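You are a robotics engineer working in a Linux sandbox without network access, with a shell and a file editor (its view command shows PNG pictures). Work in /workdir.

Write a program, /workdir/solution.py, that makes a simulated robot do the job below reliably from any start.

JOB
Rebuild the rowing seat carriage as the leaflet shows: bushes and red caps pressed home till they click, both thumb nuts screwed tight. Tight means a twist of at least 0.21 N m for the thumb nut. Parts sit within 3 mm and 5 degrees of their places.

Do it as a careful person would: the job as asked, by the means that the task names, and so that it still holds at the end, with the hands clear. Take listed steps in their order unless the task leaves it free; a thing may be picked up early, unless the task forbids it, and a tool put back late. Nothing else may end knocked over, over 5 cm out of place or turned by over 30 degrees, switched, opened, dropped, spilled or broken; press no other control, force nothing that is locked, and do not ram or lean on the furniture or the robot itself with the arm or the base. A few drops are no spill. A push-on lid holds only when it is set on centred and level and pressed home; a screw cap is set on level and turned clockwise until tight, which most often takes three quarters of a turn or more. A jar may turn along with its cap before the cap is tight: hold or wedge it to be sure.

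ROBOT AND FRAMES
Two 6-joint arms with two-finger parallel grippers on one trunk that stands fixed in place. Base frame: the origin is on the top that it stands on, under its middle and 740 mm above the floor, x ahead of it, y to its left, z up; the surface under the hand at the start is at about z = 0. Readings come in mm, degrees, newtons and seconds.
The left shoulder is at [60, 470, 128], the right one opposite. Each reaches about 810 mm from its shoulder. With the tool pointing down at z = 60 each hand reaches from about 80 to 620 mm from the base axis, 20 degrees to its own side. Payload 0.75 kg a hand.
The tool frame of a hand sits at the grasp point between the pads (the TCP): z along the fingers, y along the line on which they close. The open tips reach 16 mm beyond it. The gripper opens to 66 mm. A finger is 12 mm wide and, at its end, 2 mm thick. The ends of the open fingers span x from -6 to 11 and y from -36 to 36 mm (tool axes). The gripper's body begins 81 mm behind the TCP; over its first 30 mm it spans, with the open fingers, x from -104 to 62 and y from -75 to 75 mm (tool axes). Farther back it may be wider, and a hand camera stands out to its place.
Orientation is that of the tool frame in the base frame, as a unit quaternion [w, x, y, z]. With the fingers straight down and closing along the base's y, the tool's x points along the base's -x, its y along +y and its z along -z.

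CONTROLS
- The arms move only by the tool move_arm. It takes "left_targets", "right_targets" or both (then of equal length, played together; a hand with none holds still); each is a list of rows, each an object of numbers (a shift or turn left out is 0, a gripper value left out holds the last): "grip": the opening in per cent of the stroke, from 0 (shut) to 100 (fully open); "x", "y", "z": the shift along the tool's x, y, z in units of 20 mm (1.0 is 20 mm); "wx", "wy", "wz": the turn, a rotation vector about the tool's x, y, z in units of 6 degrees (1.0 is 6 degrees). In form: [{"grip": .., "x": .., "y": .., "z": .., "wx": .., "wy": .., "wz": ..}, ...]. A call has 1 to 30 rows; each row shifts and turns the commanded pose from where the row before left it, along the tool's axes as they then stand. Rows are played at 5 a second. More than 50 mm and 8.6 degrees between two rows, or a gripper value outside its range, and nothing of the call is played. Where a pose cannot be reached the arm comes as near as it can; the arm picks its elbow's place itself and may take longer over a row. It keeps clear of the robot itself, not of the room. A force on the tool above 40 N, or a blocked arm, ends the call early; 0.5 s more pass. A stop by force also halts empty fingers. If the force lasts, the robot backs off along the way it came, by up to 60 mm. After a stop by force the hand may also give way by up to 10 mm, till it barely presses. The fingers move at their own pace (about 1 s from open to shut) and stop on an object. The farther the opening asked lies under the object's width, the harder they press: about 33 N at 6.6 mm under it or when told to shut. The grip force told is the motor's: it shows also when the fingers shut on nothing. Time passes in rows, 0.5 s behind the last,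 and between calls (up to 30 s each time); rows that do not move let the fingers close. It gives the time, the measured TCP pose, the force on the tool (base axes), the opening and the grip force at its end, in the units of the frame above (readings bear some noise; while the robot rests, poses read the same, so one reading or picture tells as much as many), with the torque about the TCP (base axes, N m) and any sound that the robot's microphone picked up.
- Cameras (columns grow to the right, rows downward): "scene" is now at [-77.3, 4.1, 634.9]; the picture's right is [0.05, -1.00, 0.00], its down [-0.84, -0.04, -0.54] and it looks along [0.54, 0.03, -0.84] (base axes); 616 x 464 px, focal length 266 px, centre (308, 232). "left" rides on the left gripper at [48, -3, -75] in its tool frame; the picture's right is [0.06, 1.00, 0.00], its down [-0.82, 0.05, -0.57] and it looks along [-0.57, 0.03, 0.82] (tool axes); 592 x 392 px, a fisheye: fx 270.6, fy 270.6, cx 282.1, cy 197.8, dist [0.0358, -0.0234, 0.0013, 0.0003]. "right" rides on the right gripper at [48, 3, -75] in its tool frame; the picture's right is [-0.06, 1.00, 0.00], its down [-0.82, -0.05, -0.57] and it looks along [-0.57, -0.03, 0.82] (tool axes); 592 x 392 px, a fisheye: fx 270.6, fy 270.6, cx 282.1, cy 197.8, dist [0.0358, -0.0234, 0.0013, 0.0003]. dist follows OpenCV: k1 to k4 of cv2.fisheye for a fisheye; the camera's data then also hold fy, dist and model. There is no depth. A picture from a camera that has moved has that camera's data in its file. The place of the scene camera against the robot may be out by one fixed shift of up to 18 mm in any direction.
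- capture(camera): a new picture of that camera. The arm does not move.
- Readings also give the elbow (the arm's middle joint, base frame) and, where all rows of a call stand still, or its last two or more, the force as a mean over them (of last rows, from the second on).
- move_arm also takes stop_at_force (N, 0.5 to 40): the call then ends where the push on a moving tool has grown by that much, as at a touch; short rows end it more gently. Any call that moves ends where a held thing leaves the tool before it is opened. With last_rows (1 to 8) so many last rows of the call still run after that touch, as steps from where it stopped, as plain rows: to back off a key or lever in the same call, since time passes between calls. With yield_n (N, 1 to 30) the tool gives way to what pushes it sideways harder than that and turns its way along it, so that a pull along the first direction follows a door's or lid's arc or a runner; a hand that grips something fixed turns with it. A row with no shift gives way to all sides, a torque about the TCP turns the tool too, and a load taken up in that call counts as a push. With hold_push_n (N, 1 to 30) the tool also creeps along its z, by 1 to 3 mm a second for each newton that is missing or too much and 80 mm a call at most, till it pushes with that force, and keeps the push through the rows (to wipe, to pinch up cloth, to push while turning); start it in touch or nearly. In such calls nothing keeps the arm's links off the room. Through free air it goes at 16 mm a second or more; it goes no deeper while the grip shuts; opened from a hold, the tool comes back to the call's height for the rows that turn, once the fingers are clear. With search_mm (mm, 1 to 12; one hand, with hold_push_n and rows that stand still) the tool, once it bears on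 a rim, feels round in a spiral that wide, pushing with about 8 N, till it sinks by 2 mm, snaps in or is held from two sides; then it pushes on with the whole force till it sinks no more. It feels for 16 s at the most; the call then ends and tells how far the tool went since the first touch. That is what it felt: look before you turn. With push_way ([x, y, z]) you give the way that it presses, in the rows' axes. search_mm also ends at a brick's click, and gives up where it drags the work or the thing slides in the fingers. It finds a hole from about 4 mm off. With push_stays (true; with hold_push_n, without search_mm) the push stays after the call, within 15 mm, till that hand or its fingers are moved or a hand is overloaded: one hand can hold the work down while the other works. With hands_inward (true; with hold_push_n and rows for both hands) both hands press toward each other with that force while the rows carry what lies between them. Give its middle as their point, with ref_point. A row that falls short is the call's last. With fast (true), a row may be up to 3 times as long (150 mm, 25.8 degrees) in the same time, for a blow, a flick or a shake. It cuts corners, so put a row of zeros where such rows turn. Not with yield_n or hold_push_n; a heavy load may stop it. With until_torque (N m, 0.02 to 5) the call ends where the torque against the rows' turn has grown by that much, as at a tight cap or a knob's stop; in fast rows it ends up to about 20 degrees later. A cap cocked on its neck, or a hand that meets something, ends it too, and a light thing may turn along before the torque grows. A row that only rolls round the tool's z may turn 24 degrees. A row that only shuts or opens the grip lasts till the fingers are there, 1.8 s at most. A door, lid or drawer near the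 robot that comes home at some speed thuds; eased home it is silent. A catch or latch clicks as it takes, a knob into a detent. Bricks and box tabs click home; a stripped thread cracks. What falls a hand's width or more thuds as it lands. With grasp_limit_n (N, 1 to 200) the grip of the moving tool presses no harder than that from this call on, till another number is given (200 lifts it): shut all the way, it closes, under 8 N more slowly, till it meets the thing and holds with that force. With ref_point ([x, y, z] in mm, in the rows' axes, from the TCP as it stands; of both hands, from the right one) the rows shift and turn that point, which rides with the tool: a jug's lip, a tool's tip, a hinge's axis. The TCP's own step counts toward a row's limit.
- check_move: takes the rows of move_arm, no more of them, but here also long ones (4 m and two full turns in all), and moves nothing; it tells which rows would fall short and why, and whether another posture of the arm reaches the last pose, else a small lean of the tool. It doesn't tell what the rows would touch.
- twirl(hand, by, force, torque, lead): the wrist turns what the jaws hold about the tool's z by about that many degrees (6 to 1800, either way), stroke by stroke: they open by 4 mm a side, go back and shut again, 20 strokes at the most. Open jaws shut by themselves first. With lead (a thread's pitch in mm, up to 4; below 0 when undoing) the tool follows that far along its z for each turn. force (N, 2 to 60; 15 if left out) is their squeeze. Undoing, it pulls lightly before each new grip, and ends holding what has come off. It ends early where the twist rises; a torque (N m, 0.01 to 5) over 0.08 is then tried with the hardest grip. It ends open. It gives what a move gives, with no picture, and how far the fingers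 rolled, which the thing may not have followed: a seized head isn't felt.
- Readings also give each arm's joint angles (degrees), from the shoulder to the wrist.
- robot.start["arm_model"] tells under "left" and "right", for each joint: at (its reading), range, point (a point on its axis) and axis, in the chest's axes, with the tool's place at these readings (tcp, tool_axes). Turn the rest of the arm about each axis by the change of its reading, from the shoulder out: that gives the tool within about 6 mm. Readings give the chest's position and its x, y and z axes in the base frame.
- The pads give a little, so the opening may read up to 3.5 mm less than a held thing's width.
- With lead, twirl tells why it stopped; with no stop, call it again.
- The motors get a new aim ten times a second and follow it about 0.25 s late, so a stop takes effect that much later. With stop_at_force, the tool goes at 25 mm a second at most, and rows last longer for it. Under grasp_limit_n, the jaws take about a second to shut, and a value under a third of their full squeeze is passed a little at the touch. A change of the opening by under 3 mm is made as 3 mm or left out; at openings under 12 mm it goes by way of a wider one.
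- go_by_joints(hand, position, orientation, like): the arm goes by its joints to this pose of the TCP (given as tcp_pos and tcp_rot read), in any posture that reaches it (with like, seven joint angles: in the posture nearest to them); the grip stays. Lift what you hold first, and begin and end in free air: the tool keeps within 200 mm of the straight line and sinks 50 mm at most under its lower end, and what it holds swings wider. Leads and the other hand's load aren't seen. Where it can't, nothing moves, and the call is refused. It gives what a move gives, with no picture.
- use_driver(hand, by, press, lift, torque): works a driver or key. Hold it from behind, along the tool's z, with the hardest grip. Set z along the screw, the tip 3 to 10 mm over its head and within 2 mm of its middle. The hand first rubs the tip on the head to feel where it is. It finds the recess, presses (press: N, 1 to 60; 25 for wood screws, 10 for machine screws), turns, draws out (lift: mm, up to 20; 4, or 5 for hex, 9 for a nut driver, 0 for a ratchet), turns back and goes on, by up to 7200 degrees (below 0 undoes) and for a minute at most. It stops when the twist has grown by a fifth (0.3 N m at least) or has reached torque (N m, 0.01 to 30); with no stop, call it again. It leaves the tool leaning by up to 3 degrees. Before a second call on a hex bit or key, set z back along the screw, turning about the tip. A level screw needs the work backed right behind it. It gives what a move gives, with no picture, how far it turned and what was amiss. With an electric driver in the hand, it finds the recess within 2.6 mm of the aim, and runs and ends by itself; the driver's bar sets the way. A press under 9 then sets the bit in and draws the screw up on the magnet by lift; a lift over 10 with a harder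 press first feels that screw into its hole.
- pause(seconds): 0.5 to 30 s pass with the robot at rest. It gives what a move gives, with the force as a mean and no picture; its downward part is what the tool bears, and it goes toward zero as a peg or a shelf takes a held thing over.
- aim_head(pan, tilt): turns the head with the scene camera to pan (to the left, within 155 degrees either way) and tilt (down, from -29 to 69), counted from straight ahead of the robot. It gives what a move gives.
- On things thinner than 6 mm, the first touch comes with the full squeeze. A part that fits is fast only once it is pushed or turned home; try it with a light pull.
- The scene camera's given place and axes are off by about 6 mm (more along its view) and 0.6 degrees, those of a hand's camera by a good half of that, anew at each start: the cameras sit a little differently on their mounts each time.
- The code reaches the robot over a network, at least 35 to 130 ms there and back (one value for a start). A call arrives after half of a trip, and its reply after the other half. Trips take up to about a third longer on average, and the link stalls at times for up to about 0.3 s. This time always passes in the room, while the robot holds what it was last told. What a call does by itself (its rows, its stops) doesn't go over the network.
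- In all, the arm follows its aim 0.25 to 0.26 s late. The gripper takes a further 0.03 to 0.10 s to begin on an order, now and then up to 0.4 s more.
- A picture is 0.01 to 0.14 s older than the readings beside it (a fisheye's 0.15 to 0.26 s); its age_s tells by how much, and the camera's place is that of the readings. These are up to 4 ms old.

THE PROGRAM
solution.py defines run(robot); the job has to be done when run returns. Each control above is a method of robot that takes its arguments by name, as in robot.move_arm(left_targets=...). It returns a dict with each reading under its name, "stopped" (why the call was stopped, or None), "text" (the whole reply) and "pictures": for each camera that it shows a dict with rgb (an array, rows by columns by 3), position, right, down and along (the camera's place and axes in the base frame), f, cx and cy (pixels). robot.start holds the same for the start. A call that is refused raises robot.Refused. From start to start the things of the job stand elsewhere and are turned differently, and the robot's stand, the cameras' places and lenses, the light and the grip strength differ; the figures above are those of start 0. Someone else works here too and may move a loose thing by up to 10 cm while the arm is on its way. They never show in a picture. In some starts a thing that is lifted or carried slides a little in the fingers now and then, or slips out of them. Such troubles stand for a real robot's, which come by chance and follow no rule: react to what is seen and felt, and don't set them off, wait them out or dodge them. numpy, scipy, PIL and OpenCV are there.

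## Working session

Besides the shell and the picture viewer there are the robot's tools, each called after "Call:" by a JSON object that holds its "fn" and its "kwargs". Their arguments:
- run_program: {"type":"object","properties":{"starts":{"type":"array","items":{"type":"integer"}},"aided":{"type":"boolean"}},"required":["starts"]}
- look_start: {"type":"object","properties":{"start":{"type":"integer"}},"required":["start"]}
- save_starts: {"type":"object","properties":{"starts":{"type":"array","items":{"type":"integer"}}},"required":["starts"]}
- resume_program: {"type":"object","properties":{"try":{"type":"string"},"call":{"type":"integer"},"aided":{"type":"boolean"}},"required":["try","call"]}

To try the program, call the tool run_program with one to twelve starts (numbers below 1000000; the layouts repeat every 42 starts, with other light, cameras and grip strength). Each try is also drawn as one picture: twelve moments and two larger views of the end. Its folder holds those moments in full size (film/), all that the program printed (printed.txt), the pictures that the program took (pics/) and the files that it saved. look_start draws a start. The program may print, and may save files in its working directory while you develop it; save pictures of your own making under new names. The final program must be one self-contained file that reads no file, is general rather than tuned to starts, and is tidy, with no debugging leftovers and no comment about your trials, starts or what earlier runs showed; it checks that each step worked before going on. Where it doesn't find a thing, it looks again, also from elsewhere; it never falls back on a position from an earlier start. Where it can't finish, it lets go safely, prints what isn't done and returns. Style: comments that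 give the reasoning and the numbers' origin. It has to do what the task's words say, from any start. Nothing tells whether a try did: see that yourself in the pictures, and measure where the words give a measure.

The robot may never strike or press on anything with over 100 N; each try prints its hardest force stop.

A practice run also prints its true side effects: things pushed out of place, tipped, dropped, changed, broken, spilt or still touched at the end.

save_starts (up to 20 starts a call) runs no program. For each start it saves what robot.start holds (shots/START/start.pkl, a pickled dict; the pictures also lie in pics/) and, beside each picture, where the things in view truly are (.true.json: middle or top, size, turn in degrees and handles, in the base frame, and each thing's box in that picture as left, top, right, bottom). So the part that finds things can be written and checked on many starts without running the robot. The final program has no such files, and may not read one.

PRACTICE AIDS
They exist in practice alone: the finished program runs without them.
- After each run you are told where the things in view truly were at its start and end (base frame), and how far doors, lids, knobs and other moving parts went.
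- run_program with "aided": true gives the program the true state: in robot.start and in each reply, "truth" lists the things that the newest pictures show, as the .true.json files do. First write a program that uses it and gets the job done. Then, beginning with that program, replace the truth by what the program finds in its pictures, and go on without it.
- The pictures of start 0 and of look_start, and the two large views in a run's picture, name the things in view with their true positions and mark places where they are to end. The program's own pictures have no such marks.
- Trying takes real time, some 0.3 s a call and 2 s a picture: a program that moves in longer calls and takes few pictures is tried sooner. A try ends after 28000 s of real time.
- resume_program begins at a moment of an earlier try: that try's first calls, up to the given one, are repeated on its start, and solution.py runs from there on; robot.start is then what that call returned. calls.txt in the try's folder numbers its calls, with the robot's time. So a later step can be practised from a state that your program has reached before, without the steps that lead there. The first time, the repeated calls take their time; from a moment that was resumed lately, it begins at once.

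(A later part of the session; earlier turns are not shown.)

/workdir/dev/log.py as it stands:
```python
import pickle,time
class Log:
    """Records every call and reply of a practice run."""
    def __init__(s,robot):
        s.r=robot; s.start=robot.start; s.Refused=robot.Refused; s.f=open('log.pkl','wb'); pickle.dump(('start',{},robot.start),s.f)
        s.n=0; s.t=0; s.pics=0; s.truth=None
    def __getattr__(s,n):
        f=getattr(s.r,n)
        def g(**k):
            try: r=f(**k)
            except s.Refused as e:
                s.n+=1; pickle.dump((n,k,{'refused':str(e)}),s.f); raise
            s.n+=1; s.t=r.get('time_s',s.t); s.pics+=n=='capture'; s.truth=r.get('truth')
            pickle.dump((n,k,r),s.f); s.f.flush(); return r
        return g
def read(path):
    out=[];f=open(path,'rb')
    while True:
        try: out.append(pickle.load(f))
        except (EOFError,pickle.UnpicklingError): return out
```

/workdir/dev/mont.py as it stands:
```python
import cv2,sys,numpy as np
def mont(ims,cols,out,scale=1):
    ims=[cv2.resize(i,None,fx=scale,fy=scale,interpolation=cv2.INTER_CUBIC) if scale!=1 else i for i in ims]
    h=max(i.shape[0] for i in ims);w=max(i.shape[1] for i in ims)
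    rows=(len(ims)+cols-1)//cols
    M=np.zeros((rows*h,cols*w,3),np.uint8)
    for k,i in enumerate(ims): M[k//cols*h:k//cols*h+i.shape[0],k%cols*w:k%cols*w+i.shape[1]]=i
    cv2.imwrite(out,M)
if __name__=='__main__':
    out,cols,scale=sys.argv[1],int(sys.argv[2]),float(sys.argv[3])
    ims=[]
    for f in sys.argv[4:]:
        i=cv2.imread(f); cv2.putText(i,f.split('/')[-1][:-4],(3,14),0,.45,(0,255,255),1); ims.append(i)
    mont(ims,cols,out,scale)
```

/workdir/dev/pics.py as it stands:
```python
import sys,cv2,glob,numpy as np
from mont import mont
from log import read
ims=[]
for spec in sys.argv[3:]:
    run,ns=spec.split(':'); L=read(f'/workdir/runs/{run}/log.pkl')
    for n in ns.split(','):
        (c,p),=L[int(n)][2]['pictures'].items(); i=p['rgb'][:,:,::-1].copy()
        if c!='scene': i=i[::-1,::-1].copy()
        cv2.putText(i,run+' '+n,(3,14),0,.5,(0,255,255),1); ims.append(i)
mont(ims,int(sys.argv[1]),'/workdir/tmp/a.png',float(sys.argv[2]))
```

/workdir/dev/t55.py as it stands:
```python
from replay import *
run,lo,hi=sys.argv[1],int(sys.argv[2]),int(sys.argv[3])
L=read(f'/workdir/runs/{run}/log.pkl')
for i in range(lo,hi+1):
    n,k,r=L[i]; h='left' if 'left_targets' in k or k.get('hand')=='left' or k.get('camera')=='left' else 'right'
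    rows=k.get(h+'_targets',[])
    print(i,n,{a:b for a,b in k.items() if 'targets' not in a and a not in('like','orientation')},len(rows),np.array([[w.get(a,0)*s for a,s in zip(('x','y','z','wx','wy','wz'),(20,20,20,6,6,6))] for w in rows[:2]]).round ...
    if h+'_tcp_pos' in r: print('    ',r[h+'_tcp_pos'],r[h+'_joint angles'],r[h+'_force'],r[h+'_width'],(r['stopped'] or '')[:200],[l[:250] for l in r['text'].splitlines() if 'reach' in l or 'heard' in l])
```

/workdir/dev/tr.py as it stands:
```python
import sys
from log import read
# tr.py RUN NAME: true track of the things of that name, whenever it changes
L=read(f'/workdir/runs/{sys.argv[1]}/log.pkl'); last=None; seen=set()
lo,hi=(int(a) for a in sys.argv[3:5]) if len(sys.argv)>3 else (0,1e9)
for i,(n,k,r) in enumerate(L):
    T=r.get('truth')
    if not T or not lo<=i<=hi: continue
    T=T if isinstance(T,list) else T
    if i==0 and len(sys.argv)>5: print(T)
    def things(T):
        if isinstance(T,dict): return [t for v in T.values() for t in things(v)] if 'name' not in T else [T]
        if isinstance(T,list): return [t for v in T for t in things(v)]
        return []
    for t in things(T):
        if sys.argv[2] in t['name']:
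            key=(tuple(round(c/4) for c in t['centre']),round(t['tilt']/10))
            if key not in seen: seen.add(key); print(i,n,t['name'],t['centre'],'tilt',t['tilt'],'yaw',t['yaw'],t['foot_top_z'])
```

```bash
cd /workdir; awk '/STEP 10/,0' runs/027_start48/notes.txt | cut -c1-220 | head -40; cat dev/restore.py dev/devhead.py dev/replay.py build.py; ls dev/x*.py; cd dev; python3 tr.py 027_start48 "side plate" 0 420; python3 t55.py 027_start48 383 415 | cut -c1-300
```

```text
[388 p91 t663] STEP 10 side plate
[390 p92 t667]    plate 0.95 [ 245.1 -409.1    7.7] [-0.7  1.  57.3] 51.89
[390 p92 t667]    sees side plate [ 245.1 -409.1    7.7] 1 1.00;
[390 p92 t667] candidate plate 0.36 -90 0
[392 p93 t671]    near 0.72 [-4.  -2.6  1.5  1.2 -0.3  0.5]
[393 p93 t672]    settle [ 0.9 -1.2  0.5] [ 0.8  0.4 -0.9]
[394 p93 t674]    reach [ 0.  -1.3  1. ] [ 1.5 -0.8 -0.6] [0.1, 0.7, 6.0] 
[395 p93 t676]    grip 3.60 30.40 [-0.2, 1.0, 9.0]
[397 p94 t678]    load side plate 0.35 [  2.4 -56.6  20.8] [ -0.4  -0.9 -57.3] 5.00
[397 p94 t678] TROUBLE the side plate is not seen in the fingers 
[400 p95 t681]    load side plate 0.25 [  3.5 -57.4  22.1] [  0.1   1.1 -57.3] 5.00
[400 p95 t681] TROUBLE the side plate is not seen in the fingers 
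[401 p96 t681]    load side plate 0.20 [  3.3 -57.3  22.3] [ -0.1   0.3 -57.3] 5.00
[401 p96 t681] TROUBLE the side plate is not seen in the fingers 
[402 p97 t681]    load side plate 0.12 [  2.9 -57.   22.6] [ -0.1   0.5 -57.3] 5.00
[402 p97 t681] TROUBLE the side plate is not seen in the fingers 
[403 p98 t681]    load side plate 0.21 [  3.2 -57.3  22.8] [  0.3   0.9 -57.3] 5.00
[403 p98 t681] TROUBLE the side plate is not seen in the fingers 
[404 p99 t681]    load side plate 0.20 [  3.2 -57.3  22.6] [  0.2   0.9 -57.3] 5.00
[404 p99 t681] TROUBLE the side plate is not seen in the fingers 
[405 p100 t681]    load side plate 0.24 [  3.3 -57.3  22.3] [ -0.    0.3 -57.3] 5.00
[405 p100 t681] TROUBLE the side plate is not seen in the fingers 
[406 p101 t681]    load side plate 0.27 [  3.6 -57.4  22.3] [  0.3   0.3 -57.3] 5.00
[406 p101 t681] TROUBLE the side plate is not seen in the fingers 
[407 p102 t681]    load side plate 0.18 [  3.2 -57.2  22.6] [  0.    1.  -57.3] 5.00
[407 p102 t681] TROUBLE the side plate is not seen in the fingers 
[408 p103 t681]    load side plate 0.21 [  3.3 -57.3  22.4] [  0.3   1.1 -57.3] 5.00
[408 p103 t681] TROUBLE the side plate is not seen in the fingers 
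[410 p103 t690]    reach [-13.7  -1.2 -38.1] [-0.2  0.7 -0.6] [1.1, 0.6, -3.3] stopp
[411 p103 t693]    reach [-11.6  -0.7 -10.1] [-0.3  0.  -1.6] [-0.5, -0.3, -0.3] stopp
[412 p103 t694]    reach [-11.6  -0.6 -10.1] [-0.3 -0.2 -1.9] [-1.3, 0.2, 3.2] stopp
from replay import *
import pickle,S
S.say=lambda *a:None; S.keep=lambda *a,**k:None
def states(run):
    f=open(f'/workdir/runs/{run}/states.pkl','rb'); out={}
    while True:
        try: d,n,s=pickle.load(f); out[d]=(n,s)
        except EOFError: return out
def restore(run,step):
    n,s=states(run)[step]; R=Replay(run); R.n=n; job=Job(R); b=job.belief; r=job.room
    b.mean,b.cov=s['mean'].copy(),s['cov'].copy(); K={k.name:k for k in KINDS+[PLATE]}
    r.fitted=[Part(K[k],p,sc,c) for k,p,sc,c in s['fitted']]
    # the first scene picture gives the table's edges
    i=next(i for i,x in enumerate(R.L) if x[0]=='capture' and x[1]['camera']=='scene')
    v=View(R.L[i][2]['pictures']['scene']); fitted=r.fitted; r.fitted=[]; job.study(v); r.fitted=fitted
    r.loose=[Part(K[k],p,sc,c) for k,p,sc,c in s['loose']]; r.upset={K[k] for k in s['upset']}
    r.heights=s['heights'].astype(float); r.carve(v,0)
    for h,d in zip(job.hands,s['hands']):
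        for k,x in d.items(): setattr(h,k,x)
    return job,R
import sys,pickle,traceback; sys.path.insert(0,'/workdir/dev')
from log import Log
np.set_printoptions(precision=1,suppress=True,linewidth=220)
_notes=open('notes.txt','w'); _log=[None]
def say(*a):
    L=_log[0]
    print(f"[{L.n} p{L.pics} t{L.t:.0f}]",*[f"{x:.2f}" if isinstance(x,(float,np.floating)) else x for x in a],file=_notes,flush=True)
def logged(robot):
    _log[0]=Log(robot); return _log[0]
_kept=open('kept.pkl','wb')
def keep(tag,view,**k):
    pickle.dump(dict(tag=tag,n=view.n,pose=view.pose,usable=np.packbits(view.usable>0),**k),_kept); _kept.flush()
_init=View.__init__
def _new(s,p): _init(s,p); s.n=_log[0].n
View.__init__=_new
def _plain(job):
    def parts(ps): return [(p.kind.name,p.place,p.score,p.close) for p in ps]
    r=job.room
    return dict(mean=job.belief.mean,cov=job.belief.cov,fitted=parts(r.fitted),loose=parts(r.loose),upset=[k.name for k in r.upset],heights=r.heights.astype(np.float16),top=r.top,
      hands=[dict({k:getattr(h,k) for k in('angles','command','sure','way','lag','lag_cov','bias')},reading={k:v for k,v in h.reading.items() if k not in('pictures','truth')}) for h in job.hands])
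_cp=open('states.pkl','wb')
def checkpoint(job,done):
    pickle.dump((done,_log[0].n,_plain(job)),_cp); _cp.flush()
_run=run
def run(robot):
    try: _run(robot)
    except Exception: say(traceback.format_exc()); print('CRASH')
import sys; sys.path.insert(0,'/workdir/dev')
from S import *; from log import read
np.set_printoptions(precision=2,suppress=True,linewidth=200)
def jac(ch,q):
    return np.array([step_to(ch.pose(q+d),ch.pose(q)) for d in .01*np.eye(6)]).T/.01
def torques(ch,q,r,h):
    J=jac(ch,q); return (J[:3].T@np.array(r[h+'_force'])/1000+np.radians(J[3:]).T@np.array(r[h+'_torque']))*57.296
def commands(L,h):
    """yield (index, name, args, reply, list of commanded poses)"""
    cmd=None
    for i,(n,k,r) in enumerate(L):
        path=[]
        if n=='go_by_joints' and k['hand']==h:
            w,x,y,z=k['orientation']; cmd=pose(k['position'],Rotation.from_quat([x,y,z,w]).as_matrix()); path=[cmd]
        elif n=='move_arm' and h+'_targets' in k and cmd is not None:
            for row in k[h+'_targets']:
                cmd=cmd@pose([20*row.get(a,0) for a in 'xyz'],turn([6*row.get(a,0) for a in('wx','wy','wz')])); path.append(cmd)
        if path: yield i,n,k,r,path
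def crop(v,pix,size=360,gam=1,pts=(),pad=8):
    lo,hi=pix.min(0),pix.max(0); c=np.round((lo+hi)/2); s=int((hi-lo).max()/2+pad)
    im=cv2.getRectSubPix(v.rgb,(2*s+1,2*s+1),tuple(map(float,c)))
    im=cv2.resize((255*(im[:,:,::-1]/255.)**gam).astype(np.uint8),(size,size),interpolation=cv2.INTER_CUBIC); k=size/(2*s+1)
    for u in pts: cv2.circle(im,tuple((((u-c+s+.5)*k-.5)*16).astype(int)),14,(0,255,0),-1,cv2.LINE_AA,4)
    return im[::-1,::-1].copy() if v.dist is not None else im
def hand_view(L,i,arms):
    """view of capture i with the given arms' beliefs"""
    h=L[i][1]['camera']; a=arms[h]; r=[x[2] for x in L[:i] if h+'_tcp_pos' in x[2]][-1]; a.note(r)
    class R:
        def capture(s,camera): return L[i][2]
    a.robot=R(); return a.picture()
def new_arms(L):
    class R: start=L[0][2]
    b=Belief(); arms={h:Arm(R,h,b) for h in('left','right')}
    for h,a in arms.items(): a.find_fingers(R.start['pictures'][h])
    return arms
class End(BaseException): pass
class Replay:
    """Gives the logged replies in order."""
    class Refused(Exception): pass
    def __init__(s,run,stop=10**9):
        import glob
        s.L=read(glob.glob(f'/workdir/runs/{run}/log.pkl')[0]); s.start=s.L[0][2]; s.n=0; s.stop=stop
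    def __getattr__(s,n):
        def g(**k):
            s.n+=1
            if s.n>=len(s.L) or s.n>s.stop or s.L[s.n][0]!=n: s.n-=1; s.asked=n,k; raise End()
            if 'refused' in s.L[s.n][2]: raise s.Refused(s.L[s.n][2]['refused'])
            return s.L[s.n][2]
        return g
def heightmap(room,marks=()):
    im=cv2.applyColorMap(np.clip(room.heights*255/300,0,255).astype(np.uint8),cv2.COLORMAP_TURBO); im=cv2.resize(im,None,fx=3,fy=3,interpolation=0)
    px=lambda p:tuple((((np.array(p[:2])-CORNER)/CELL+.5)*3)[::-1].astype(int).tolist())
    for pl,sh in room.things(): cv2.polylines(im,[cv2.convexHull(np.array([px(p) for p in carry(pl,sh.hull)]))],True,(255,255,255),1)
    for p in marks: cv2.circle(im,px(p),2,(0,255,0),-1)
    return im[::-1,::-1].copy()
import glob,sys
body=''.join(open(f).read() for f in sorted(glob.glob('/workdir/src/*.py')))
clean=''.join(l for l in body.splitlines(True) if '#DEV' not in l)
open('/workdir/dev/S.py','w').write(body+'\ndef say(*a,**k): print(*a)\ndef keep(*a,**k): pass\ndef checkpoint(*a): pass\ndef logged(r): return r\n')
if len(sys.argv)>1:
    open('/workdir/solution.py','w').write(clean if sys.argv[1]=='final' else body+'\n\n'+open('/workdir/dev/devhead.py').read()+(open(sys.argv[1]).read() if sys.argv[1]!='dev' else ''))
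dev/x1.py
dev/x2.py
dev/x3.py
dev/x4.py
dev/x5.py
dev/x6.py
dev/x7.py
dev/x8.py
0 start side plate [243.0, -409.0, 11.0] tilt 0 yaw -38.0 [0.0, 22.0]
396 move_arm side plate [244.0, -410.0, 52.0] tilt 9 yaw -38.0 [29.0, 75.0]
398 move_arm side plate [245.0, -409.0, 75.0] tilt 20 yaw -40.0 [28.0, 122.0]
399 move_arm side plate [245.0, -409.0, 111.0] tilt 20 yaw -42.0 [62.0, 160.0]
409 move_arm side plate [273.0, -421.0, 49.0] tilt 11 yaw -25.0 [23.0, 74.0]
410 move_arm side plate [264.0, -417.0, 37.0] tilt 4 yaw -37.0 [18.0, 57.0]
411 move_arm side plate [263.0, -418.0, 11.0] tilt 0 yaw -36.0 [0.0, 22.0]
383 move_arm {} 4 [[-0.4, 2.9, 3.0, -0.9, -0.5, -1.1], [0.7, 1.8, 4.4, -0.6, -0.2, -0.3]]
     [285.9, -118.4, 141.7] [57.4, 14.6, 0.0, 87.3, -0.2, 80.6, 12.3] [0.9, 3.8, 0.5] 15.2  []
384 move_arm {} 3 [[0.1, 0.4, -0.0, -0.1, 0.0, 0.9], [-0.1, 0.2, -0.0, -0.1, -0.0, 0.0]]
     [285.3, -117.7, 141.7] [57.3, 14.6, 0.0, 87.4, 0.3, 80.5, 12.3] [1.3, 1.5, -1.3] 15.2  []
385 move_arm {'stop_at_force': 14} 15 [[-1.2, 0.3, 13.3, 0.4, 1.7, 0.0], [-0.5, 0.1, 4.5, 0.1, 0.5, 0.0]]
     [285.0, -117.5, 84.7] [57.3, 19.0, 0.0, 92.1, 0.3, 73.3, 12.2] [-2.0, -3.0, 12.9] 14.9  []
386 move_arm {} 1 [[0, 0, 0, 0, 0, 0]]
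     [284.7, -117.8, 84.8] [57.3, 19.1, 0.0, 92.1, 0.3, 73.5, 12.2] [-0.9, -0.9, 0.1] 27.1  []
387 move_arm {} 6 [[-0.2, 0.3, -29.9, -0.7, -2.7, 0.0], [0.0, -0.2, -12.9, 0.1, -0.0, 0.9]]
     [286.1, -117.4, 140.4] [57.2, 15.6, 0.0, 86.1, 0.2, 82.0, 12.1] [-0.6, 0.5, -2.0] 27.1  []
388 capture {'camera': 'right'} 0 []
389 move_arm {} 12 [[8.2, -13.5, 3.2, 0.2, 1.3, -0.1], [14.6, -20.6, -11.5, -0.3, -0.1, 1.9]]
     [208.2, -418.1, 209.7] [20.3, -37.8, 0.0, 126.3, -0.8, 93.3, 1.7] [0.5, 0.7, 1.3] 66.0  []
390 capture {'camera': 'right'} 0 []
391 move_arm {} 13 [[-8.4, 1.0, 5.7, 0.3, 0.2, 1.4], [-10.5, 1.9, 10.0, 0.1, -0.1, 4.7]]
     [283.0, -368.6, 60.4] [25.7, -10.2, 0.0, 135.7, -1.9, 55.9, 67.5] [0.9, 0.5, 1.1] 16.8  []
392 capture {'camera': 'right'} 0 []
393 move_arm {} 5 [[1.3, -1.8, 5.4, -0.1, 0.1, -1.2], [0.6, -1.2, 4.6, -0.3, -0.1, -0.2]]
     [278.0, -370.6, 44.0] [25.9, -9.7, 0.0, 138.9, -2.1, 51.1, 66.5] [0.7, 0.5, 1.0] 16.8  []
394 move_arm {'stop_at_force': 8.0} 7 [[-0.3, 0.3, 4.7, 0.5, 0.2, 0.5], [-0.2, 0.3, 4.3, 0.5, 0.1, 0.1]]
     [279.7, -370.1, 19.7] [25.9, -4.6, 0.0, 139.7, -2.4, 46.7, 66.9] [0.1, 0.7, 6.0] 16.8  []
395 move_arm {} 1 [[0, 0, 0, 0, 0, 0]]
     [280.9, -370.2, 19.9] [25.9, -4.7, 0.0, 139.7, -2.5, 46.3, 67.5] [-0.2, 1.0, 9.0] 3.6  []
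396 move_arm {} 6 [[1.0, -0.4, -15.0, -1.7, -0.3, 0.5], [-3.4, 6.5, -16.0, -1.0, -0.5, -0.9]]
     [279.9, -370.1, 69.3] [25.9, -12.5, 0.0, 135.9, -2.1, 57.3, 66.8] [0.3, -1.3, -6.4] 5.0  []
397 capture {'camera': 'right'} 0 []
398 move_arm {} 5 [[-0.1, -0.7, -9.6, -1.1, -0.5, 0.1], [-0.0, 0.0, -9.0, -0.0, 0.1, 0.1]]
     [279.1, -370.2, 100.4] [25.9, -17.2, 0.0, 133.3, -1.8, 62.9, 66.7] [0.1, 1.2, -7.5] 6.3  []
399 move_arm {} 5 [[-0.2, -0.6, -10.2, -1.2, -0.6, 0.1], [-0.4, 0.1, -9.0, 0.0, -0.0, 0.1]]
     [280.4, -369.4, 133.4] [25.9, -20.6, 0.0, 129.5, -1.7, 68.8, 66.7] [1.1, 1.3, -6.6] 5.0  []
400 capture {'camera': 'right'} 0 []
401 capture {'camera': 'right'} 0 []
402 capture {'camera': 'right'} 0 []
403 capture {'camera': 'right'} 0 []
404 capture {'camera': 'right'} 0 []
405 capture {'camera': 'right'} 0 []
406 capture {'camera': 'right'} 0 []
407 capture {'camera': 'right'} 0 []
408 capture {'camera': 'right'} 0 []
409 move_arm {} 6 [[-1.6, 2.8, -9.0, -0.1, -0.1, 0.1], [-3.5, -2.0, 9.7, 2.0, 1.7, 0.5]]
     [289.1, -372.1, 74.4] [23.8, -13.0, 0.0, 135.2, -1.1, 56.4, 64.1] [6.6, 0.6, -2.2] 7.3  []
410 move_arm {'stop_at_force': 5} 14 [[-1.4, 2.2, 6.0, 0.3, 0.0, -0.1], [-1.6, 4.1, 1.7, -0.2, -0.0, 0.1]]
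     [292.2, -370.5, 54.5] [23.9, -9.3, 0.0, 136.0, -1.0, 52.8, 63.9] [1.1, 0.6, -3.3] 3.6 stopped in row 6 (right hand): the force on the tool changed by as much as was asked; the commanded pose now lies on the row's line, as far along as the tool got []
411 move_arm {'stop_at_force': 5} 11 [[-1.0, 1.5, 7.5, 0.6, 0.2, -0.1], [-0.3, 1.8, 2.7, -0.0, 0.1, 0.1]]
     [289.6, -370.1, 25.9] [23.9, -5.0, 0.0, 138.5, -0.6, 46.7, 62.6] [-0.5, -0.3, -0.3] 3.6 stopped in row 10 (right hand): the force on the tool changed by as much as was asked; the commanded pose now lies on the row's line, as far along as the tool got []
412 move_arm {'stop_at_force': 5} 5 [[-0.6, -0.0, 6.2, 0.7, 0.2, -0.2], [0.8, 0.2, 2.9, -0.5, -0.0, 0.5]]
     [289.5, -370.1, 25.8] [23.7, -4.8, 0.0, 138.3, -0.3, 46.9, 62.0] [-1.3, 0.2, 3.2] 3.6 stopped in row 2 (right hand): the force on the tool changed by as much as was asked; the commanded pose now lies on the row's line, as far along as the tool got []
413 move_arm {} 1 [[0, 0, 0, 0, 0, 0]]
     [289.0, -371.1, 25.1] [23.7, -4.7, 0.0, 138.3, -0.5, 47.1, 62.1] [-2.0, -0.5, 0.0] 14.5  []
414 move_arm {} 5 [[-0.2, 0.3, -11.7, -1.4, -0.7, 0.0], [-4.7, 5.2, -15.9, -0.7, -1.0, -0.4]]
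     [294.8, -370.2, 64.6] [23.4, -10.4, 0.0, 134.7, -0.6, 54.8, 61.8] [0.2, -0.3, -1.6] 14.5  []
415 go_by_joints {'hand': 'right', 'position': [295.233371498703, -369.13369779261075, 68.50698084590192]} 0 []
     [294.6, -370.4, 64.7] [23.4, -10.5, 0.0, 134.9, -0.6, 54.7, 61.8] [1.4, 0.2, -0.8] 14.5  []
```

```bash
cd /workdir/dev; python3 pics.py 2 1 027_start48:92,93,94,95; cat ../src/47_plate.py
```

```text
# ------------------------------------------------------------------ the side plate

class Plate:
    """The side plate. Its axes: origin in the middle of its underside, x toward the flange, y along its length."""

    name, tint, flutes, hub, mark, burden = "side plate", "grey", 0, 0, None, 1.45
    half = np.array([59.0, 95.0])
    thickness, height, hole = 4.0, 22.0, 4.4
    widths, opening = (thickness, thickness), 17.0

    def __init__(self):
        self.boxes = [Box([*-self.half, 0], [*self.half, self.thickness]),
                      Box([self.half[0] - self.thickness, -self.half[1], 0], [*self.half, self.height])]
        sheet = np.array(list(product(np.linspace(-1, 1, 7), np.linspace(-1, 1, 11), [0]))) * [*self.half, 0]
        self.hull = np.vstack([sheet, sheet[-11:] + self.height * Z])

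    def distance(self, points):
        return np.minimum(*(box.distance(points) for box in self.boxes))

    def edges(self, place):
        """The outline and the holes, for a camera in which the plate has this pose."""
        eye, ring = invert(place)[:3, 3], spokes(14)
        found = [Edges([pin.x, pin.y, self.thickness] + self.hole * ring, np.cross(Z, ring), -ring)
                 for pin in AXLES + THIN_PINS]
        for box in self.boxes:
            for start, end in combinations(box.hull, 2):
                # Of the two faces that meet in an edge of the outline, one is seen and one is not.
                faces = np.where(start == box.high, 1, -1) * (start == end)
                if abs(faces).sum() == 2 and ((eye - start) * faces > 0).sum() == 1 and length(end - start) > 5:
                    found.append(straight(start, end, faces, 6, 3.5))
        edges = joined(found)
        hidden, sight = np.zeros(len(edges.points), bool), eye - edges.points + 1e-9
        for box in self.boxes:
            entry, leave = np.sort([(end - edges.points) / sight for end in (box.low, box.high)], 0)
            hidden |= np.maximum(entry.max(1), 0.002) < leave.min(1)
        return only(edges, ~hidden)


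PLATE = Plate()
# Seen only from afar, the plate may have its flange on either side and lean on something.
ROUGH_PLATE = Box([*-PLATE.half - 8, -10], [*PLATE.half + 8, 45])


def covered_edges(place, lid):
    """The outline of the frame with the side plate at the pose lid, for a camera in which the frame has this pose.

    Where the plate is seen against the frame's own grey its edge is too faint, and is left out.
    """
    eye, plate = invert(place)[:3, 3], PLATE.edges(place @ lid)

    def clear_of(half, height, edges):
        crossing = eye + (edges.points - eye) * (height - eye[2]) / (edges.points[:, 2:] - eye[2])
        return only(edges, (abs(crossing[:, :2]) > half + 1).any(1))

    return joined([clear_of(DECK_HALF, DECK, plate._replace(points=carry(lid, plate.points))),
                   clear_of(PLATE.half, lid[2, 3], clear_of(PLATE.half, lid[2, 3] + PLATE.thickness, DECK_EDGES))])


def spot_plate(view, where):
    """Rough place and yaw of a grey sheet with wood all round it, within the cells 'where'. None if there is none."""
    pixels = view.project(GROUND + 12 * Z)
    grey = sample(likeness(view, PLATE.tint) * view.usable, pixels) * where
    wood = sample(np.maximum(view.table, brownness(view)) * view.usable, pixels)
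    score, place, yaw = best_rectangle([(grey - wood, PLATE.half, 0, 1), (wood - grey, PLATE.half + 18, 16, 1)],
                                       range(-90, 90, 6))
    return pose([*place, 9], turn(Z * yaw)) if score > 0.6 else NoneTraceback (most recent call last):
  File "/workdir/dev/pics.py", line 8, in <module>
    (c,p),=L[int(n)][2]['pictures'].items(); i=p['rgb'][:,:,::-1].copy()
    ^^^^^^
ValueError: not enough values to unpack (expected 1, got 0)
```

```bash
cd /workdir/dev; python3 pics.py 2 1 027_start48:390,392,397,400
```

```text
(no output)
```

View /workdir/tmp/a.png

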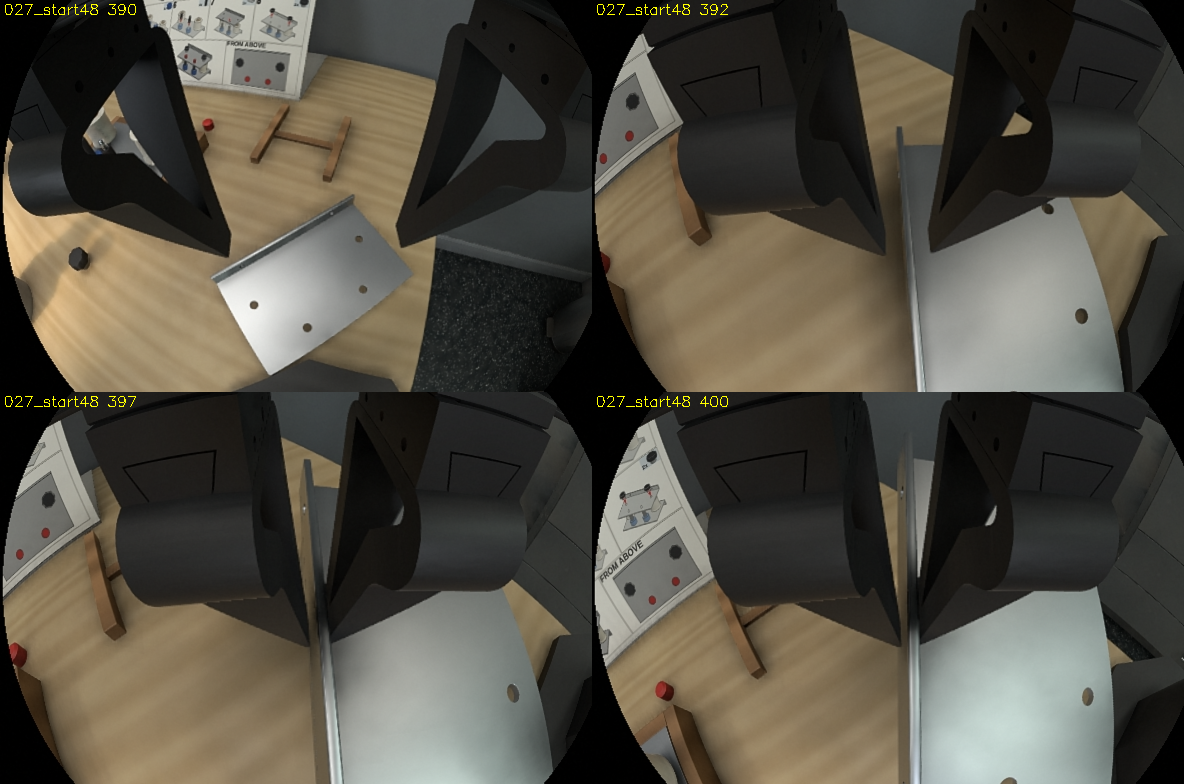

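```bash
cd /workdir; for d in runs/02[567]_start*; do echo -n "${d:5} "; grep -E "load side plate|   plate |candidate plate" $d/notes.txt | sed -E 's/^\[[^]]*\] +//; s/load side plate//; s/  +/ /g; s/ -57\.[0-9]\]/]/; s/candidate plate/C/' | head -6 | tr '\n' '|' | cut -c1-260; awk '/STEP 10/,/grip/' $d/notes.txt | grep near | sed -E 's/^\[[^]]*\] +//; s/  +/ /g' | head -1; done
```

```text
025_start27 plate 0.74 [ 444.8 -387.4 24. ] [ 2. 0.2 57.3] -172.98|C 0.45 -90 0| 0.85 [ 2.8 -57.1 23. ] [ -0.5 -0.6] 3.70| 0.86 [ 3.1 -56.9 23.1] [ -0.7 -0.9] 3.70| 0.84 [ 3. -56.7 22.7] [ -0.6 -1.3] 3.70| 0.77 [ 3. -56.9 21.7] [ -1.3 -0.5] 3.70|
near 0.87 [ 0.2 0.6 0.7 -0.2 -0.8 -0.5]
025_start33 plate 0.92 [ 380.8 -400.6 22.2] [-0.5 -7.4 56.8] 115.28|C 0.08 -90 0| 0.77 [ 0.8 -56.9 21.7] [ -0.2 -0.4] 3.50| 0.83 [ 0.5 -56.9 21.5] [ -0.4 -0.7] 3.50| 0.82 [ 0.5 -57. 21.6] [ -0.4 -0.8] 3.50| 0.86 [ 0.7 -57. 20.8] [ -2. -0.] 3.50|
near 0.75 [-0.9 0.4 0.3 -0. -0.5 0.4]
025_start38 plate 0.88 [ 432.5 -413.4 20. ] [ 2.8 -6.9 56.8] -2.99|C 0.47 90 0| 0.81 [ 6.4 56.8 21.5] [ -1. 0.9] 3.60| 0.90 [ 6.6 56.8 21.4] [ -0.8 0.9] 3.60| 0.93 [ 6.5 56.6 20.9] [ -0.9 1.2] 3.60| 0.91 [ 6.6 56.7 19.8] [ -0.3 0.6] 3.60|
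near 0.74 [ 0.5 0.5 1.6 -0.6 -2.5 0.3]
025_start41 plate 0.94 [ 443.7 -446.6 18.8] [-0.5 -4.3 57.1] 43.12|C 0.27 -90 0| 0.76 [ 0.9 -56.9 23.6] [ 1.3 -1.3] 3.60| 0.95 [ 0.8 -56.8 23.9] [ 1.1 -1.] 3.60| 0.91 [ 0.8 -56.7 23.8] [ 0.9 -0.9] 3.60| 0.84 [ 0.6 -56.9 22.9] [ 0.5 0.2] 3.60|
near 0.72 [-0.4 0.1 2. 1. 0.7 -0.1]
025_start42 025_start43 plate 0.90 [ 415.3 -519. 21.2] [-0.2 -5. 57.1] -159.25|C 0.27 90 0| 0.84 [ 2. 56.7 24.5] [ 1.6 0.8] 3.60| 0.95 [ 1.8 56.6 24.4] [ 1.6 1.1] 3.60| 0.94 [ 1.8 56.5 24.2] [ 1.7 1.4] 3.60| 0.89 [ 1.9 56.9 22.9] [ 2.5 -0.] 3.60|
near 0.95 [-2.3 1.3 1.9 0.7 0.4 0.1]
025_start44 plate 0.97 [ 407.1 -437.2 19.5] [-0.3 -6.1 57. ] 108.86|C 0.07 -90 0| 0.88 [ 1.3 -56.9 22.3] [ 0.9 -0.5] 3.60| 0.92 [ 1.4 -56.9 22.3] [ 0.9 -0.9] 3.60| 0.96 [ 1.5 -56.8 22.4] [ 1. -0.9] 3.60| 0.86 [ 1.2 -56.9 22. ] [ 0.7 -0.5] 3.60|
near 0.83 [ 0.3 0.2 0.9 -0.1 -0.1 0.2]
025_start45 025_start46 plate 0.78 [ 368.7 -373. 22.1] [-6.6 1.7 56.9] 174.13|C 0.27 -90 0| 0.93 [ 0.5 -56.9 23.7] [ 1.5 -0.6] 3.50| 0.91 [ 0.6 -56.9 23.6] [ 1.5 -0.8] 3.50| 0.91 [ 0.6 -56.9 23.7] [ 1.4 -0.9] 3.50| 0.83 [ 0.3 -57.1 23. ] [ 1.2 0.3] 3.50|
near 1.00 [-1.2 0.8 0.7 1.3 -3.1 1.1]
025_start47 025_start48 plate 0.97 [ 245.7 -410. 8.1] [-0.8 0.9 57.3] 51.85|C 0.35 -90 0|plate 0.97 [ 246. -409.8 8.1] [-0.8 0.9 57.3] 51.90|C 0.35 -90 0| 0.48 [ 4.5 -55.6 19.2] [ -1.3 -4.3] 5.00| 0.82 [ -0.8 -56.6 21.9] [ 9.4 -1.4 -56.5] 3.60|
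near 0.57 [-3.3 -1.5 2. 0.6 -0.3 0.9]
025_start49 026_start38 plate 0.83 [ 432.3 -414.1 19.3] [ 3.3 -6.9 56.8] -2.99|C 0.46 90 0| 0.72 [ 2. 56.6 20.7] [ -1.7 1.1] 3.60| 0.89 [ 1.9 56.8 21.2] [ -1.7 0.9] 3.60| 0.92 [ 1.8 56.6 20.8] [ -1.9 1.5] 3.60| 0.86 [ 1.5 56.7 20.1] [ -0.8 0.7] 3.60|
near 0.71 [ 0.9 -0.6 2.2 -0. -3. -0.2]
026_start41 plate 0.92 [ 443.9 -446.6 19.3] [-0.7 -4.3 57.1] 43.07|C 0.27 -90 0| 0.72 [ 2.2 -56.8 24.5] [ 0.1 -0.5] 3.60| 0.85 [ 2.2 -56.8 24.1] [ 0.4 -1.1] 3.60| 0.94 [ 2.1 -56.7 23.9] [ 0.2 -1.2] 3.60| 0.81 [ 2.2 -57. 22.6] [ -1. 0.6] 3.60|
near 0.78 [-0.5 0.2 1.2 0.6 0.8 0. ]
026_start42 plate 0.91 [ 384.7 -388. 24.9] [ -0.7 -12.7 55.9] -84.34|C 0.10 90 0| 0.90 [ 2.1 56.9 23.1] [ 0.7 1.] 3.50| 0.94 [ 1.8 56.7 22.5] [ 1.1 1.4] 3.50| 0.94 [ 1.7 56.5 22.1] [ 0.8 1.8] 3.50| 0.84 [ 1.6 56.8 21.1] [ 1.8 1.] 3.50|
near 0.97 [ 0.9 0.6 1.6 0.6 0.2 -0.2]
026_start45 plate 0.62 [ 441.7 -358.3 24.1] [ 4.6 -1. 57.1] -165.10|plate 0.98 [ 438.7 -357.9 25.2] [ 0.2 0.1 57.3] -166.51|C 0.33 -90 0| 0.84 [ 1.7 -57.5 22.1] [ 1.8 0.3] 3.70| 0.94 [ 1.7 -57. 21.6] [ 0.7 -0.8] 3.70| 0.95 [ 1.8 -56.9 21.5] [ 0.6 -1.1] 3.70|
near 0.97 [-0.7 -0.3 0.8 -0.1 -0.3 0.1]
026_start47 plate 0.92 [ 363.8 -415.3 20.1] [-0.9 -4.8 57.1] 22.45|C 0.38 -90 0| 0.81 [ 3.9 -57. 22.5] [ 0.7 -0.8] 3.60| 0.95 [ 3.9 -56.9 22.5] [ 0.5 -0.8] 3.60| 0.99 [ 3.9 -56.8 22.3] [ 0.4 -1.1] 3.60| 0.82 [ 2.6 -57. 20.9] [ -0.2 0.4] 3.60|
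near 0.72 [-1.9 -1.1 1.9 0.5 0.5 0.3]
026_start49 plate 0.82 [ 287.9 -449.2 15.8] [ 6.2 6.4 56.6] 32.48|C 0.40 -90 0| 0.81 [ 3. -56.8 21.1] [ -1.1 -1.1] 3.50| 0.85 [ 3. -56.8 21. ] [ -1.1 -1.2] 3.50| 0.97 [ 3. -56.7 20.9] [ -1.1 -1.2] 3.50| 0.91 [ 3.3 -57. 20.4] [ -2.7 -0.] 3.50|
near 0.60 [-3.6 -1.1 0.9 2. 0.2 0.4]
026_start50 plate 0.80 [ 488.7 -434.8 16.7] [ 2.5 -8. 56.7] 113.53|C 0.10 -90 0| 0.72 [ 0.8 -57. 24.3] [ 1.3 -0.6] 3.60| 0.85 [ 0.9 -56.9 24.1] [ 1.3 -0.7] 3.60| 0.93 [ 0.9 -56.8 24. ] [ 1.1 -1.] 3.60| 0.87 [ 1. -56.5 22.5] [ -0.6 -0.8] 3.60|
near 0.69 [-0.3 1.7 2.4 -0.2 1.6 -0.5]
026_start51 plate 0.81 [ 295.1 -441.5 15.3] [-6.9 -1.1 56.9] 87.50|C 0.15 -90 0| 0.86 [ 3. -56.7 22.3] [ 0.8 -0.4] 3.60| 0.87 [ 3. -56.9 22.5] [ 1. -1.] 3.60| 0.95 [ 3. -56.8 22.3] [ 1. -1.3] 3.60| 0.88 [ 3.4 -56.9 20.3] [ -0.6 0.3] 3.60|
near 0.89 [-1. 1.1 4.5 -1.4 1.7 -0.2]
026_start52 plate 0.86 [ 406.3 -447.6 21.9] [-0.3 -5.3 57.1] -165.27|C 0.36 90 0| 0.88 [ 3.8 56.8 25. ] [ -0. 0.9] 3.60| 0.92 [ 3.5 56.7 24.8] [ 0.1 1.] 3.60| 0.94 [ 3.5 56.6 24.5] [ -0.1 1.3] 3.60| 0.92 [ 3.5 56.7 23.1] [ 0.5 0.7] 3.60|
near 0.79 [-3.7 -1.4 2.8 1. 1.1 0.1]
026_start53 plate 0.94 [ 325.6 -433. 17.2] [-0.5 -6. 57. ] -82.31|C 0.12 90 0| 0.87 [ 3.2 56.7 22.6] [ 0.3 0.8] 3.60| 0.83 [ 3. 56.7 22.2] [ 0.6 1.2] 3.60| 0.94 [ 3. 56.6 22.3] [ 0.4 1.3] 3.60| 0.92 [ 3.1 56.8 21.7] [ 0.7 0.6] 3.60|
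near 0.77 [-1.5 0.9 1. 0.4 0.5 -0. ]
026_start54 plate 0.88 [ 515.3 -387.3 23.3] [ 1.1 -13.3 55.7] -82.60|C 0.10 90 0| 0.83 [ 2.2 57. 22.4] [ 1.2 0.9] 3.60| 0.92 [ 1.8 56.9 22.4] [ 1.1 0.7] 3.60| 0.92 [ 1.6 56.8 22.3] [ 0.9 0.7] 3.60| 0.92 [ 1.7 57.3 20.9] [ 1.9 -0.7] 3.60|
near 0.85 [-0.3 0.1 3.1 0.3 0.3 -0.2]
026_start55 plate 0.96 [ 376.1 -299.7 23. ] [-6.8 -3.4 56.8] 74.28|C 0.27 -90 0| 0.77 [ -0. -56.7 21.1] [ 0.4 -0.5] 3.60| 0.81 [ 0. -56.9 21.4] [ 0.6 -0.7] 3.60| 0.95 [ -0. -56.8 21.3] [ 0.4 -0.8] 3.60| 0.82 [ -0.2 -56.8 20.6] [ -0.2 -0.] 3.60|
near 0.81 [-0.1 0.6 1.8 0.1 0.5 0.2]
027_start45 plate 0.75 [ 440.1 -358. 23.3] [ 2.5 0.5 57.2] -166.44|C 0.46 -90 0| 0.84 [ 2.3 -57.5 22.3] [ 1.3 0.2] 3.70| 0.88 [ 2.6 -57. 22. ] [ 0.2 -0.9] 3.70| 0.86 [ 2.7 -56.7 21.6] [ 0.2 -1.3] 3.70| 0.89 [ 2.9 -57. 20.5] [ -0.6 -0.3] 3.70|
near 0.89 [-0.3 0.6 0.7 -0.2 -1.3 -0.3]
027_start48 plate 0.95 [ 245.1 -409.1 7.7] [-0.7 1. 57.3] 51.89|C 0.36 -90 0| 0.35 [ 2.4 -56.6 20.8] [ -0.4 -0.9] 5.00| 0.25 [ 3.5 -57.4 22.1] [ 0.1 1.1] 5.00| 0.20 [ 3.3 -57.3 22.3] [ -0.1 0.3] 5.00| 0.12 [ 2.9 -57. 22.6] [ -0.1 0.5] 5.00|
near 0.72 [-4. -2.6 1.5 1.2 -0.3 0.5]
027_start53 plate 0.96 [ 325.5 -432.8 17.3] [-0.6 -5.8 57. ] -82.30|C 0.11 90 0| 0.81 [ 3.5 56.8 22.8] [ 0.4 1.2] 3.60| 0.90 [ 3.3 56.7 22.6] [ 0.4 1.3] 3.60| 0.92 [ 3.3 56.6 22.5] [ 0.3 1.5] 3.60| 0.91 [ 3.2 56.9 21.2] [ 1.5 0.4] 3.60|
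near 0.92 [-1.6 0.8 1.1 0.5 0.6 0. ]
027_start56 plate 0.97 [ 398.8 -338.2 23.8] [ 0.1 1.6 57.3] 57.22|C 0.32 -90 0| 0.76 [ 3.3 -56.9 23.5] [ -0.6 -1.] 3.60| 0.80 [ 3.3 -56.9 23.2] [ -0.6 -1.1] 3.60| 0.87 [ 3.4 -56.8 23.1] [ -0.6 -1.2] 3.60| 0.80 [ 3.5 -57.1 21.8] [ -1.5 0.4] 3.60|
near 0.82 [1.2 1.8 1.6 1.2 0.3 0. ]
027_start57 plate 0.96 [ 446.1 -487. 17.9] [-1.6 -6.2 56.9] 120.52|C 0.17 -90 0| 0.73 [ 3.3 -57. 22.3] [ 0.4 -0.3] 3.50| 0.89 [ 3.3 -57. 22.4] [ 0.3 -0.6] 3.50| 0.95 [ 3.5 -56.8 21.5] [ 0.2 -1.4] 3.50| 0.81 [ 3.7 -56.9 20.6] [ -1.4 0.4] 3.50|
near 0.78 [-1.5 2.6 2.2 -0.6 1.2 -0. ]
027_start58 plate 0.92 [ 350.9 -415.5 22.6] [-0.7 6.1 57. ] 98.41|C 0.14 -90 0| 0.76 [ 1. -56.8 23.1] [ 1.2 -1.1] 3.70| 0.83 [ 0.5 -56.8 23.1] [ 1. -1.1] 3.70| 0.94 [ 0.6 -56.8 23. ] [ 1. -1.2] 3.70| 0.85 [ 0.9 -57. 22.2] [ -0.4 -0.2] 3.70|
near 0.78 [0.3 2.3 2.6 0.2 0.6 0.3]
027_start59 plate 0.89 [ 431.3 -351. 23.5] [ 0.7 -0.4 57.3] -175.20|C 0.40 -90 0| 0.88 [ 3.8 -57.2 23. ] [ -0.8 -0.5] 3.60| 0.91 [ 3.9 -57. 23. ] [ -1. -1.] 3.60| 0.95 [ 3.8 -56.8 22.4] [ -1.1 -1.3] 3.60| 0.86 [ 3.8 -56.4 21.2] [ -2.8 0.] 3.60|
near 1.00 [-3.5 0.7 1.9 -0.5 -1.2 0. ]
027_start60 plate 0.92 [ 440.4 -332.2 24.4] [ 2.3 -0.4 57.3] 1.67|C 0.40 90 0| 0.85 [ 2.1 56.7 21.6] [ -0.5 1.4] 3.50| 0.91 [ 2.2 56.9 21.7] [ -0.3 1.6] 3.50| 0.90 [ 2. 56.6 21.7] [ -0.5 1.4] 3.50| 0.87 [ 1.9 56.9 20.6] [ 0.5 0.4] 3.50|
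near 0.92 [ 1. -0.2 3.1 -0.5 -2.5 -0.2]
027_start61 plate 0.97 [ 398.3 -283.5 24.6] [-0.4 3.5 57.2] 110.13|C 2.50 -90 -12| 0.92 [ 0.5 -57.1 22.8] [ 13. -0.6 -55.8] 3.50| 0.94 [ 0.5 -56.9 22.7] [ 12.7 -1. -55.9] 3.50| 0.85 [ 0.6 -56.8 22.8] [ 12.7 -1.1 -55.9] 3.50| 0.74 [ 0.4 -57.1 21.8] [ 11.5 0.2 -56.1] 3.50|
near 0.94 [ 0.4 -0.2 2.3 -0.1 0.1 -0.1]
027_start62 plate 0.91 [ 429.1 -369.7 23.6] [-1.4 6.8 56.9] 93.73|C 1.88 -90 0| 0.91 [ 0.4 -56.9 21.8] [ 1.4 -1.5] 3.80| 0.64 [ 0.7 -56.9 22. ] [ 1.4 -1.5] 3.80| 0.65 [ 0.7 -56.9 21.9] [ 1.3 -1.6] 3.80| 0.57 [ 0.2 -56.4 19.6] [ -0.3 -0.8] 3.50|
near 0.90 [-0.8 0.3 2.5 -0.4 1.1 -0.3]
027_start63 plate 0.92 [ 487. -413.6 19.6] [ 0.3 -7. 56.9] -106.35|C 0.05 90 0| 0.87 [ 2. 57.1 21.4] [ 1.4 0.7] 3.70| 0.96 [ 1.7 56.8 21.2] [ 1.4 0.9] 3.70| 0.96 [ 1.6 56.6 20.9] [ 1.3 1.2] 3.70| 0.86 [ 1.7 56.7 19.6] [ 2.1 0.8] 3.70|
near 0.83 [ 0.2 0.9 1.8 0.9 -0.1 0.1]
027_start64 plate 0.93 [ 445.9 -411. 20.9] [-0.7 -9.1 56.6] -92.29|C 0.04 90 0| 0.82 [ 4.4 56.7 24.9] [ 0.4 0.8] 3.70| 0.95 [ 4.1 56.7 24.6] [ 0.8 1.2] 3.70| 0.90 [ 4. 56.5 24.3] [ 0.8 1.5] 3.70| 0.87 [ 3.7 56.8 22.8] [ 1.6 0.5] 3.70|
near 0.91 [-0.7 0.6 1.9 0.2 0.6 -0.2]
```

```bash
cd /workdir; cat src/20_view.py | sed -n 95,212p; grep -n "def fit_part" -A32 src/*.py | cut -d- -f3- | cut -c1-130
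```

```text
# ------------------------------------------------------------------ fitting edges

Edges = namedtuple("Edges", "points along outward")
Fit = namedtuple("Fit", "state cov share count")


def straight(start, end, outward, spacing=4.0, trim=2.0):
    """Points on a straight edge, short of its corners."""
    start, end = np.array(start, float), np.array(end, float)
    span, along = length(end - start), unit(end - start)
    points = start + np.linspace(trim, span - trim, max(int(span / spacing), 3))[:, None] * along
    return Edges(points, np.tile(along, (len(points), 1)), np.tile(outward, (len(points), 1)).astype(float))


def joined(edges):
    return Edges(*map(np.concatenate, zip(*edges)))


def only(edges, which):
    return Edges(*(part[which] for part in edges))


def outline(view, place, edges):
    """Pixels and outward normals of edges whose owner has this pose in the camera."""
    pixels, ahead, outside = (view.pixels(carry(place, edges.points + 0.2 * way))
                              for way in (0, edges.along, edges.outward))
    normals = unit((ahead - pixels)[:, ::-1] * [1, -1])
    return pixels, normals * np.where(((outside - pixels) * normals).sum(1) < 0, -1, 1)[:, None]


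def any_change(colours):
    """Strength of a colour step of either sign, along profiles sampled every half pixel."""
    return length(colours[:, 3:] - colours[:, :-3]) / np.sqrt(3)


def to_lighter(colours):
    light = colours.mean(-1)
    return light[:, 3:] - light[:, :-3]


def to_wood(colours):
    """A step from grey metal to wood: red less blue, scaled so that the metal reads zero."""
    inside = colours[:, :3].mean(1) + 1
    warmth = colours[..., 0] - colours[..., 2] * np.median(inside[:, 0] / inside[:, 2])
    return warmth[:, 3:] - warmth[:, :-3]


def find_edges(view, pixels, normals, span, strength_of):
    """Offset of the clearest step within span pixels along each normal, if seen, and if clear."""
    offsets = np.arange(-span - 1.25, span + 1.3, 0.5)
    probes = pixels[:, None] + offsets[:, None] * normals[:, None]
    seen = sample(view.usable, probes).min(1) > 0.9
    if not seen.any():
        return np.zeros(len(pixels)), seen, seen
    strength = np.zeros((len(pixels), len(offsets) - 3))
    strength[seen] = strength_of(sample(view.rgb, probes[seen]))
    middles = offsets[3:] - 0.75
    before, here, after = strength[:, :-2], strength[:, 1:-1], strength[:, 2:]
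    peaks = np.where((here >= before) & (here >= after), here, 0)
    best = np.arange(len(pixels)), (peaks * np.exp(-0.5 * (middles[1:-1] / span) ** 2)).argmax(1)
    bend = np.minimum(before[best] - 2 * here[best] + after[best], -1e-6)
    # The grain of the pictures makes steps of up to about 5 grey levels.
    return (middles[best[1] + 1] + 0.25 * np.clip((before[best] - after[best]) / bend, -1, 1),
            seen, peaks[best] > 6)


def fit_edges(view, edges_of, place_of, mean, cov, spans, strength_of=any_change, state=None):
    """Kalman update of a state from the edges of a thing whose pose in the camera is place_of(state).

    The edges are sought within ever smaller spans. share is the part of the
    count of points in view that end up within 0.8 px of a clear edge.
    """
    state = mean if state is None else state
    for span in spans:
        place = place_of(state)
        edges = edges_of(place)
        pixels, normals = outline(view, place, edges)
        offsets, seen, clear = find_edges(view, pixels, normals, span, strength_of)
        if clear.sum() < 6:
            return Fit(mean, cov, 0.0, int(seen.sum()))
        moves = np.array([((view.pixels(carry(nudge(place, d), edges.points)) - pixels) * normals).sum(1) / 0.05
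                          for d in 0.05 * np.eye(6)] + [np.ones(len(pixels))]).T
        # The seventh unknown: blur and shading make a whole outline look up to 0.25 px larger or smaller.
        chain = np.vstack([slopes(place_of, state), 0 * state])
        spread, back = chain @ cov @ chain.T + np.diag([0] * 6 + [0.25 ** 2]), chain @ (mean - state)
        misses = offsets
        for _ in range(5):
            # Neighbouring points err alike, so all together count as 16 readings good to 0.25 px.
            weights = clear / (1 + (misses / (0.3 * span)) ** 2) ** 2 * min(16 / clear.sum(), 0.3) / 0.25 ** 2
            information = moves.T @ (moves * weights[:, None])
            blend = np.linalg.inv(np.eye(7) + information @ spread)
            pull = blend @ moves.T @ (weights * (offsets - moves @ back))
            misses = offsets - moves @ (back + spread @ pull)
        gain = cov @ chain.T
        state = mean + gain @ pull
    cov = cov - gain @ blend @ information @ gain.T
    return Fit(state, (cov + cov.T) / 2, (clear & (abs(misses) < 0.8)).sum() / seen.sum(), int(seen.sum()))


def search_edges(view, edges, place_of, mean, cov, inside, reaches=(7, 5, 3, 2)):
    """A start for fit_edges: the likely state in which the image 'inside' falls most across the edges."""
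    random = np.random.default_rng(0)
    place, chain = place_of(mean), slopes(place_of, mean)
    spread = chain @ cov @ chain.T + 1e-6 * np.eye(6)
    edges = only(edges, np.s_[::max(len(edges.points) // 60, 1)])
    best, scatter = np.zeros(6), 1.5 * spread
    for reach in reaches:
        normals = outline(view, nudge(place, best), edges)[1]
        steps = np.vstack([best, random.multivariate_normal(best, scatter, 2500)])
        axes = Rotation.from_rotvec(steps[:, 3:], degrees=True).as_matrix() @ place[:3, :3]
        pixels = view.pixels(edges.points @ axes.transpose(0, 2, 1) + place[:3, 3] + steps[:, None, :3])
        soft = cv2.GaussianBlur(inside, (0, 0), 0.35 * reach)
        inner, outer = pixels - reach * normals, pixels + reach * normals
        score = ((sample(soft, inner) - sample(soft, outer))
                 * sample(view.usable, inner) * sample(view.usable, outer)).mean(1)
        good = steps[np.argsort(-score)[:15]]
        best, scatter = good[0], (good - good[0]).T @ (good - good[0]) / len(good) + 0.002 * spread
    return mean + cov @ chain.T @ np.linalg.solve(spread, best)
src/45_parts.py:198:def fit_part(view, eye, part, spread, pivot=None, reaches=(7, 5, 3, 2)):
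    """Refine a part's pose for a camera at the pose eye. Gives the pose and the share of its edges that fit.

    The pose is uncertain by this spread of steps, which turn about the pivot or else the part's middle.
    """
    kind, centre = part.kind, pose(part.middle if pivot is None else pivot)
    held = invert(centre) @ part.place
    mean, cov = np.zeros(6), np.diag(np.square(spread, dtype=float))
    # A knob's flutes repeat every 45 degrees, so it is tried at three turns.
    turns = [np.r_[0, 0, 0, yaw * part.axis] for yaw in ((0, -15, 15) if kind.flutes else (0,))]

    def place_of(step):
        return invert(eye) @ nudge(centre, step) @ held

    def best_from(start):
        return max((fit_edges(view, kind.edges, place_of, mean, cov, (*reaches[2:], 1.5), state=start + step)
                    for step in turns), key=merit)

    def merit(fit):
        return fit.share - 0.01 * np.square(fit.state / (np.array(spread) + 0.1)).sum()

    fit = best_from(mean)
    if fit.share < 0.8:
        edges = kind.edges(place_of(mean))
        start = search_edges(view, only(edges, edges.points[:, 2] >= kind.hub), place_of, mean, cov,
                             likeness(view, kind.tint), reaches)
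        fit = max(fit, best_from(start), key=merit)
    keep("part", view, eye=eye, kind=kind.name, place=part.place, spread=spread, pivot=pivot, result=eye @ place_of(fit.state), sh
    return eye @ place_of(fit.state), fit.share * min(fit.count / 20, 1)
```

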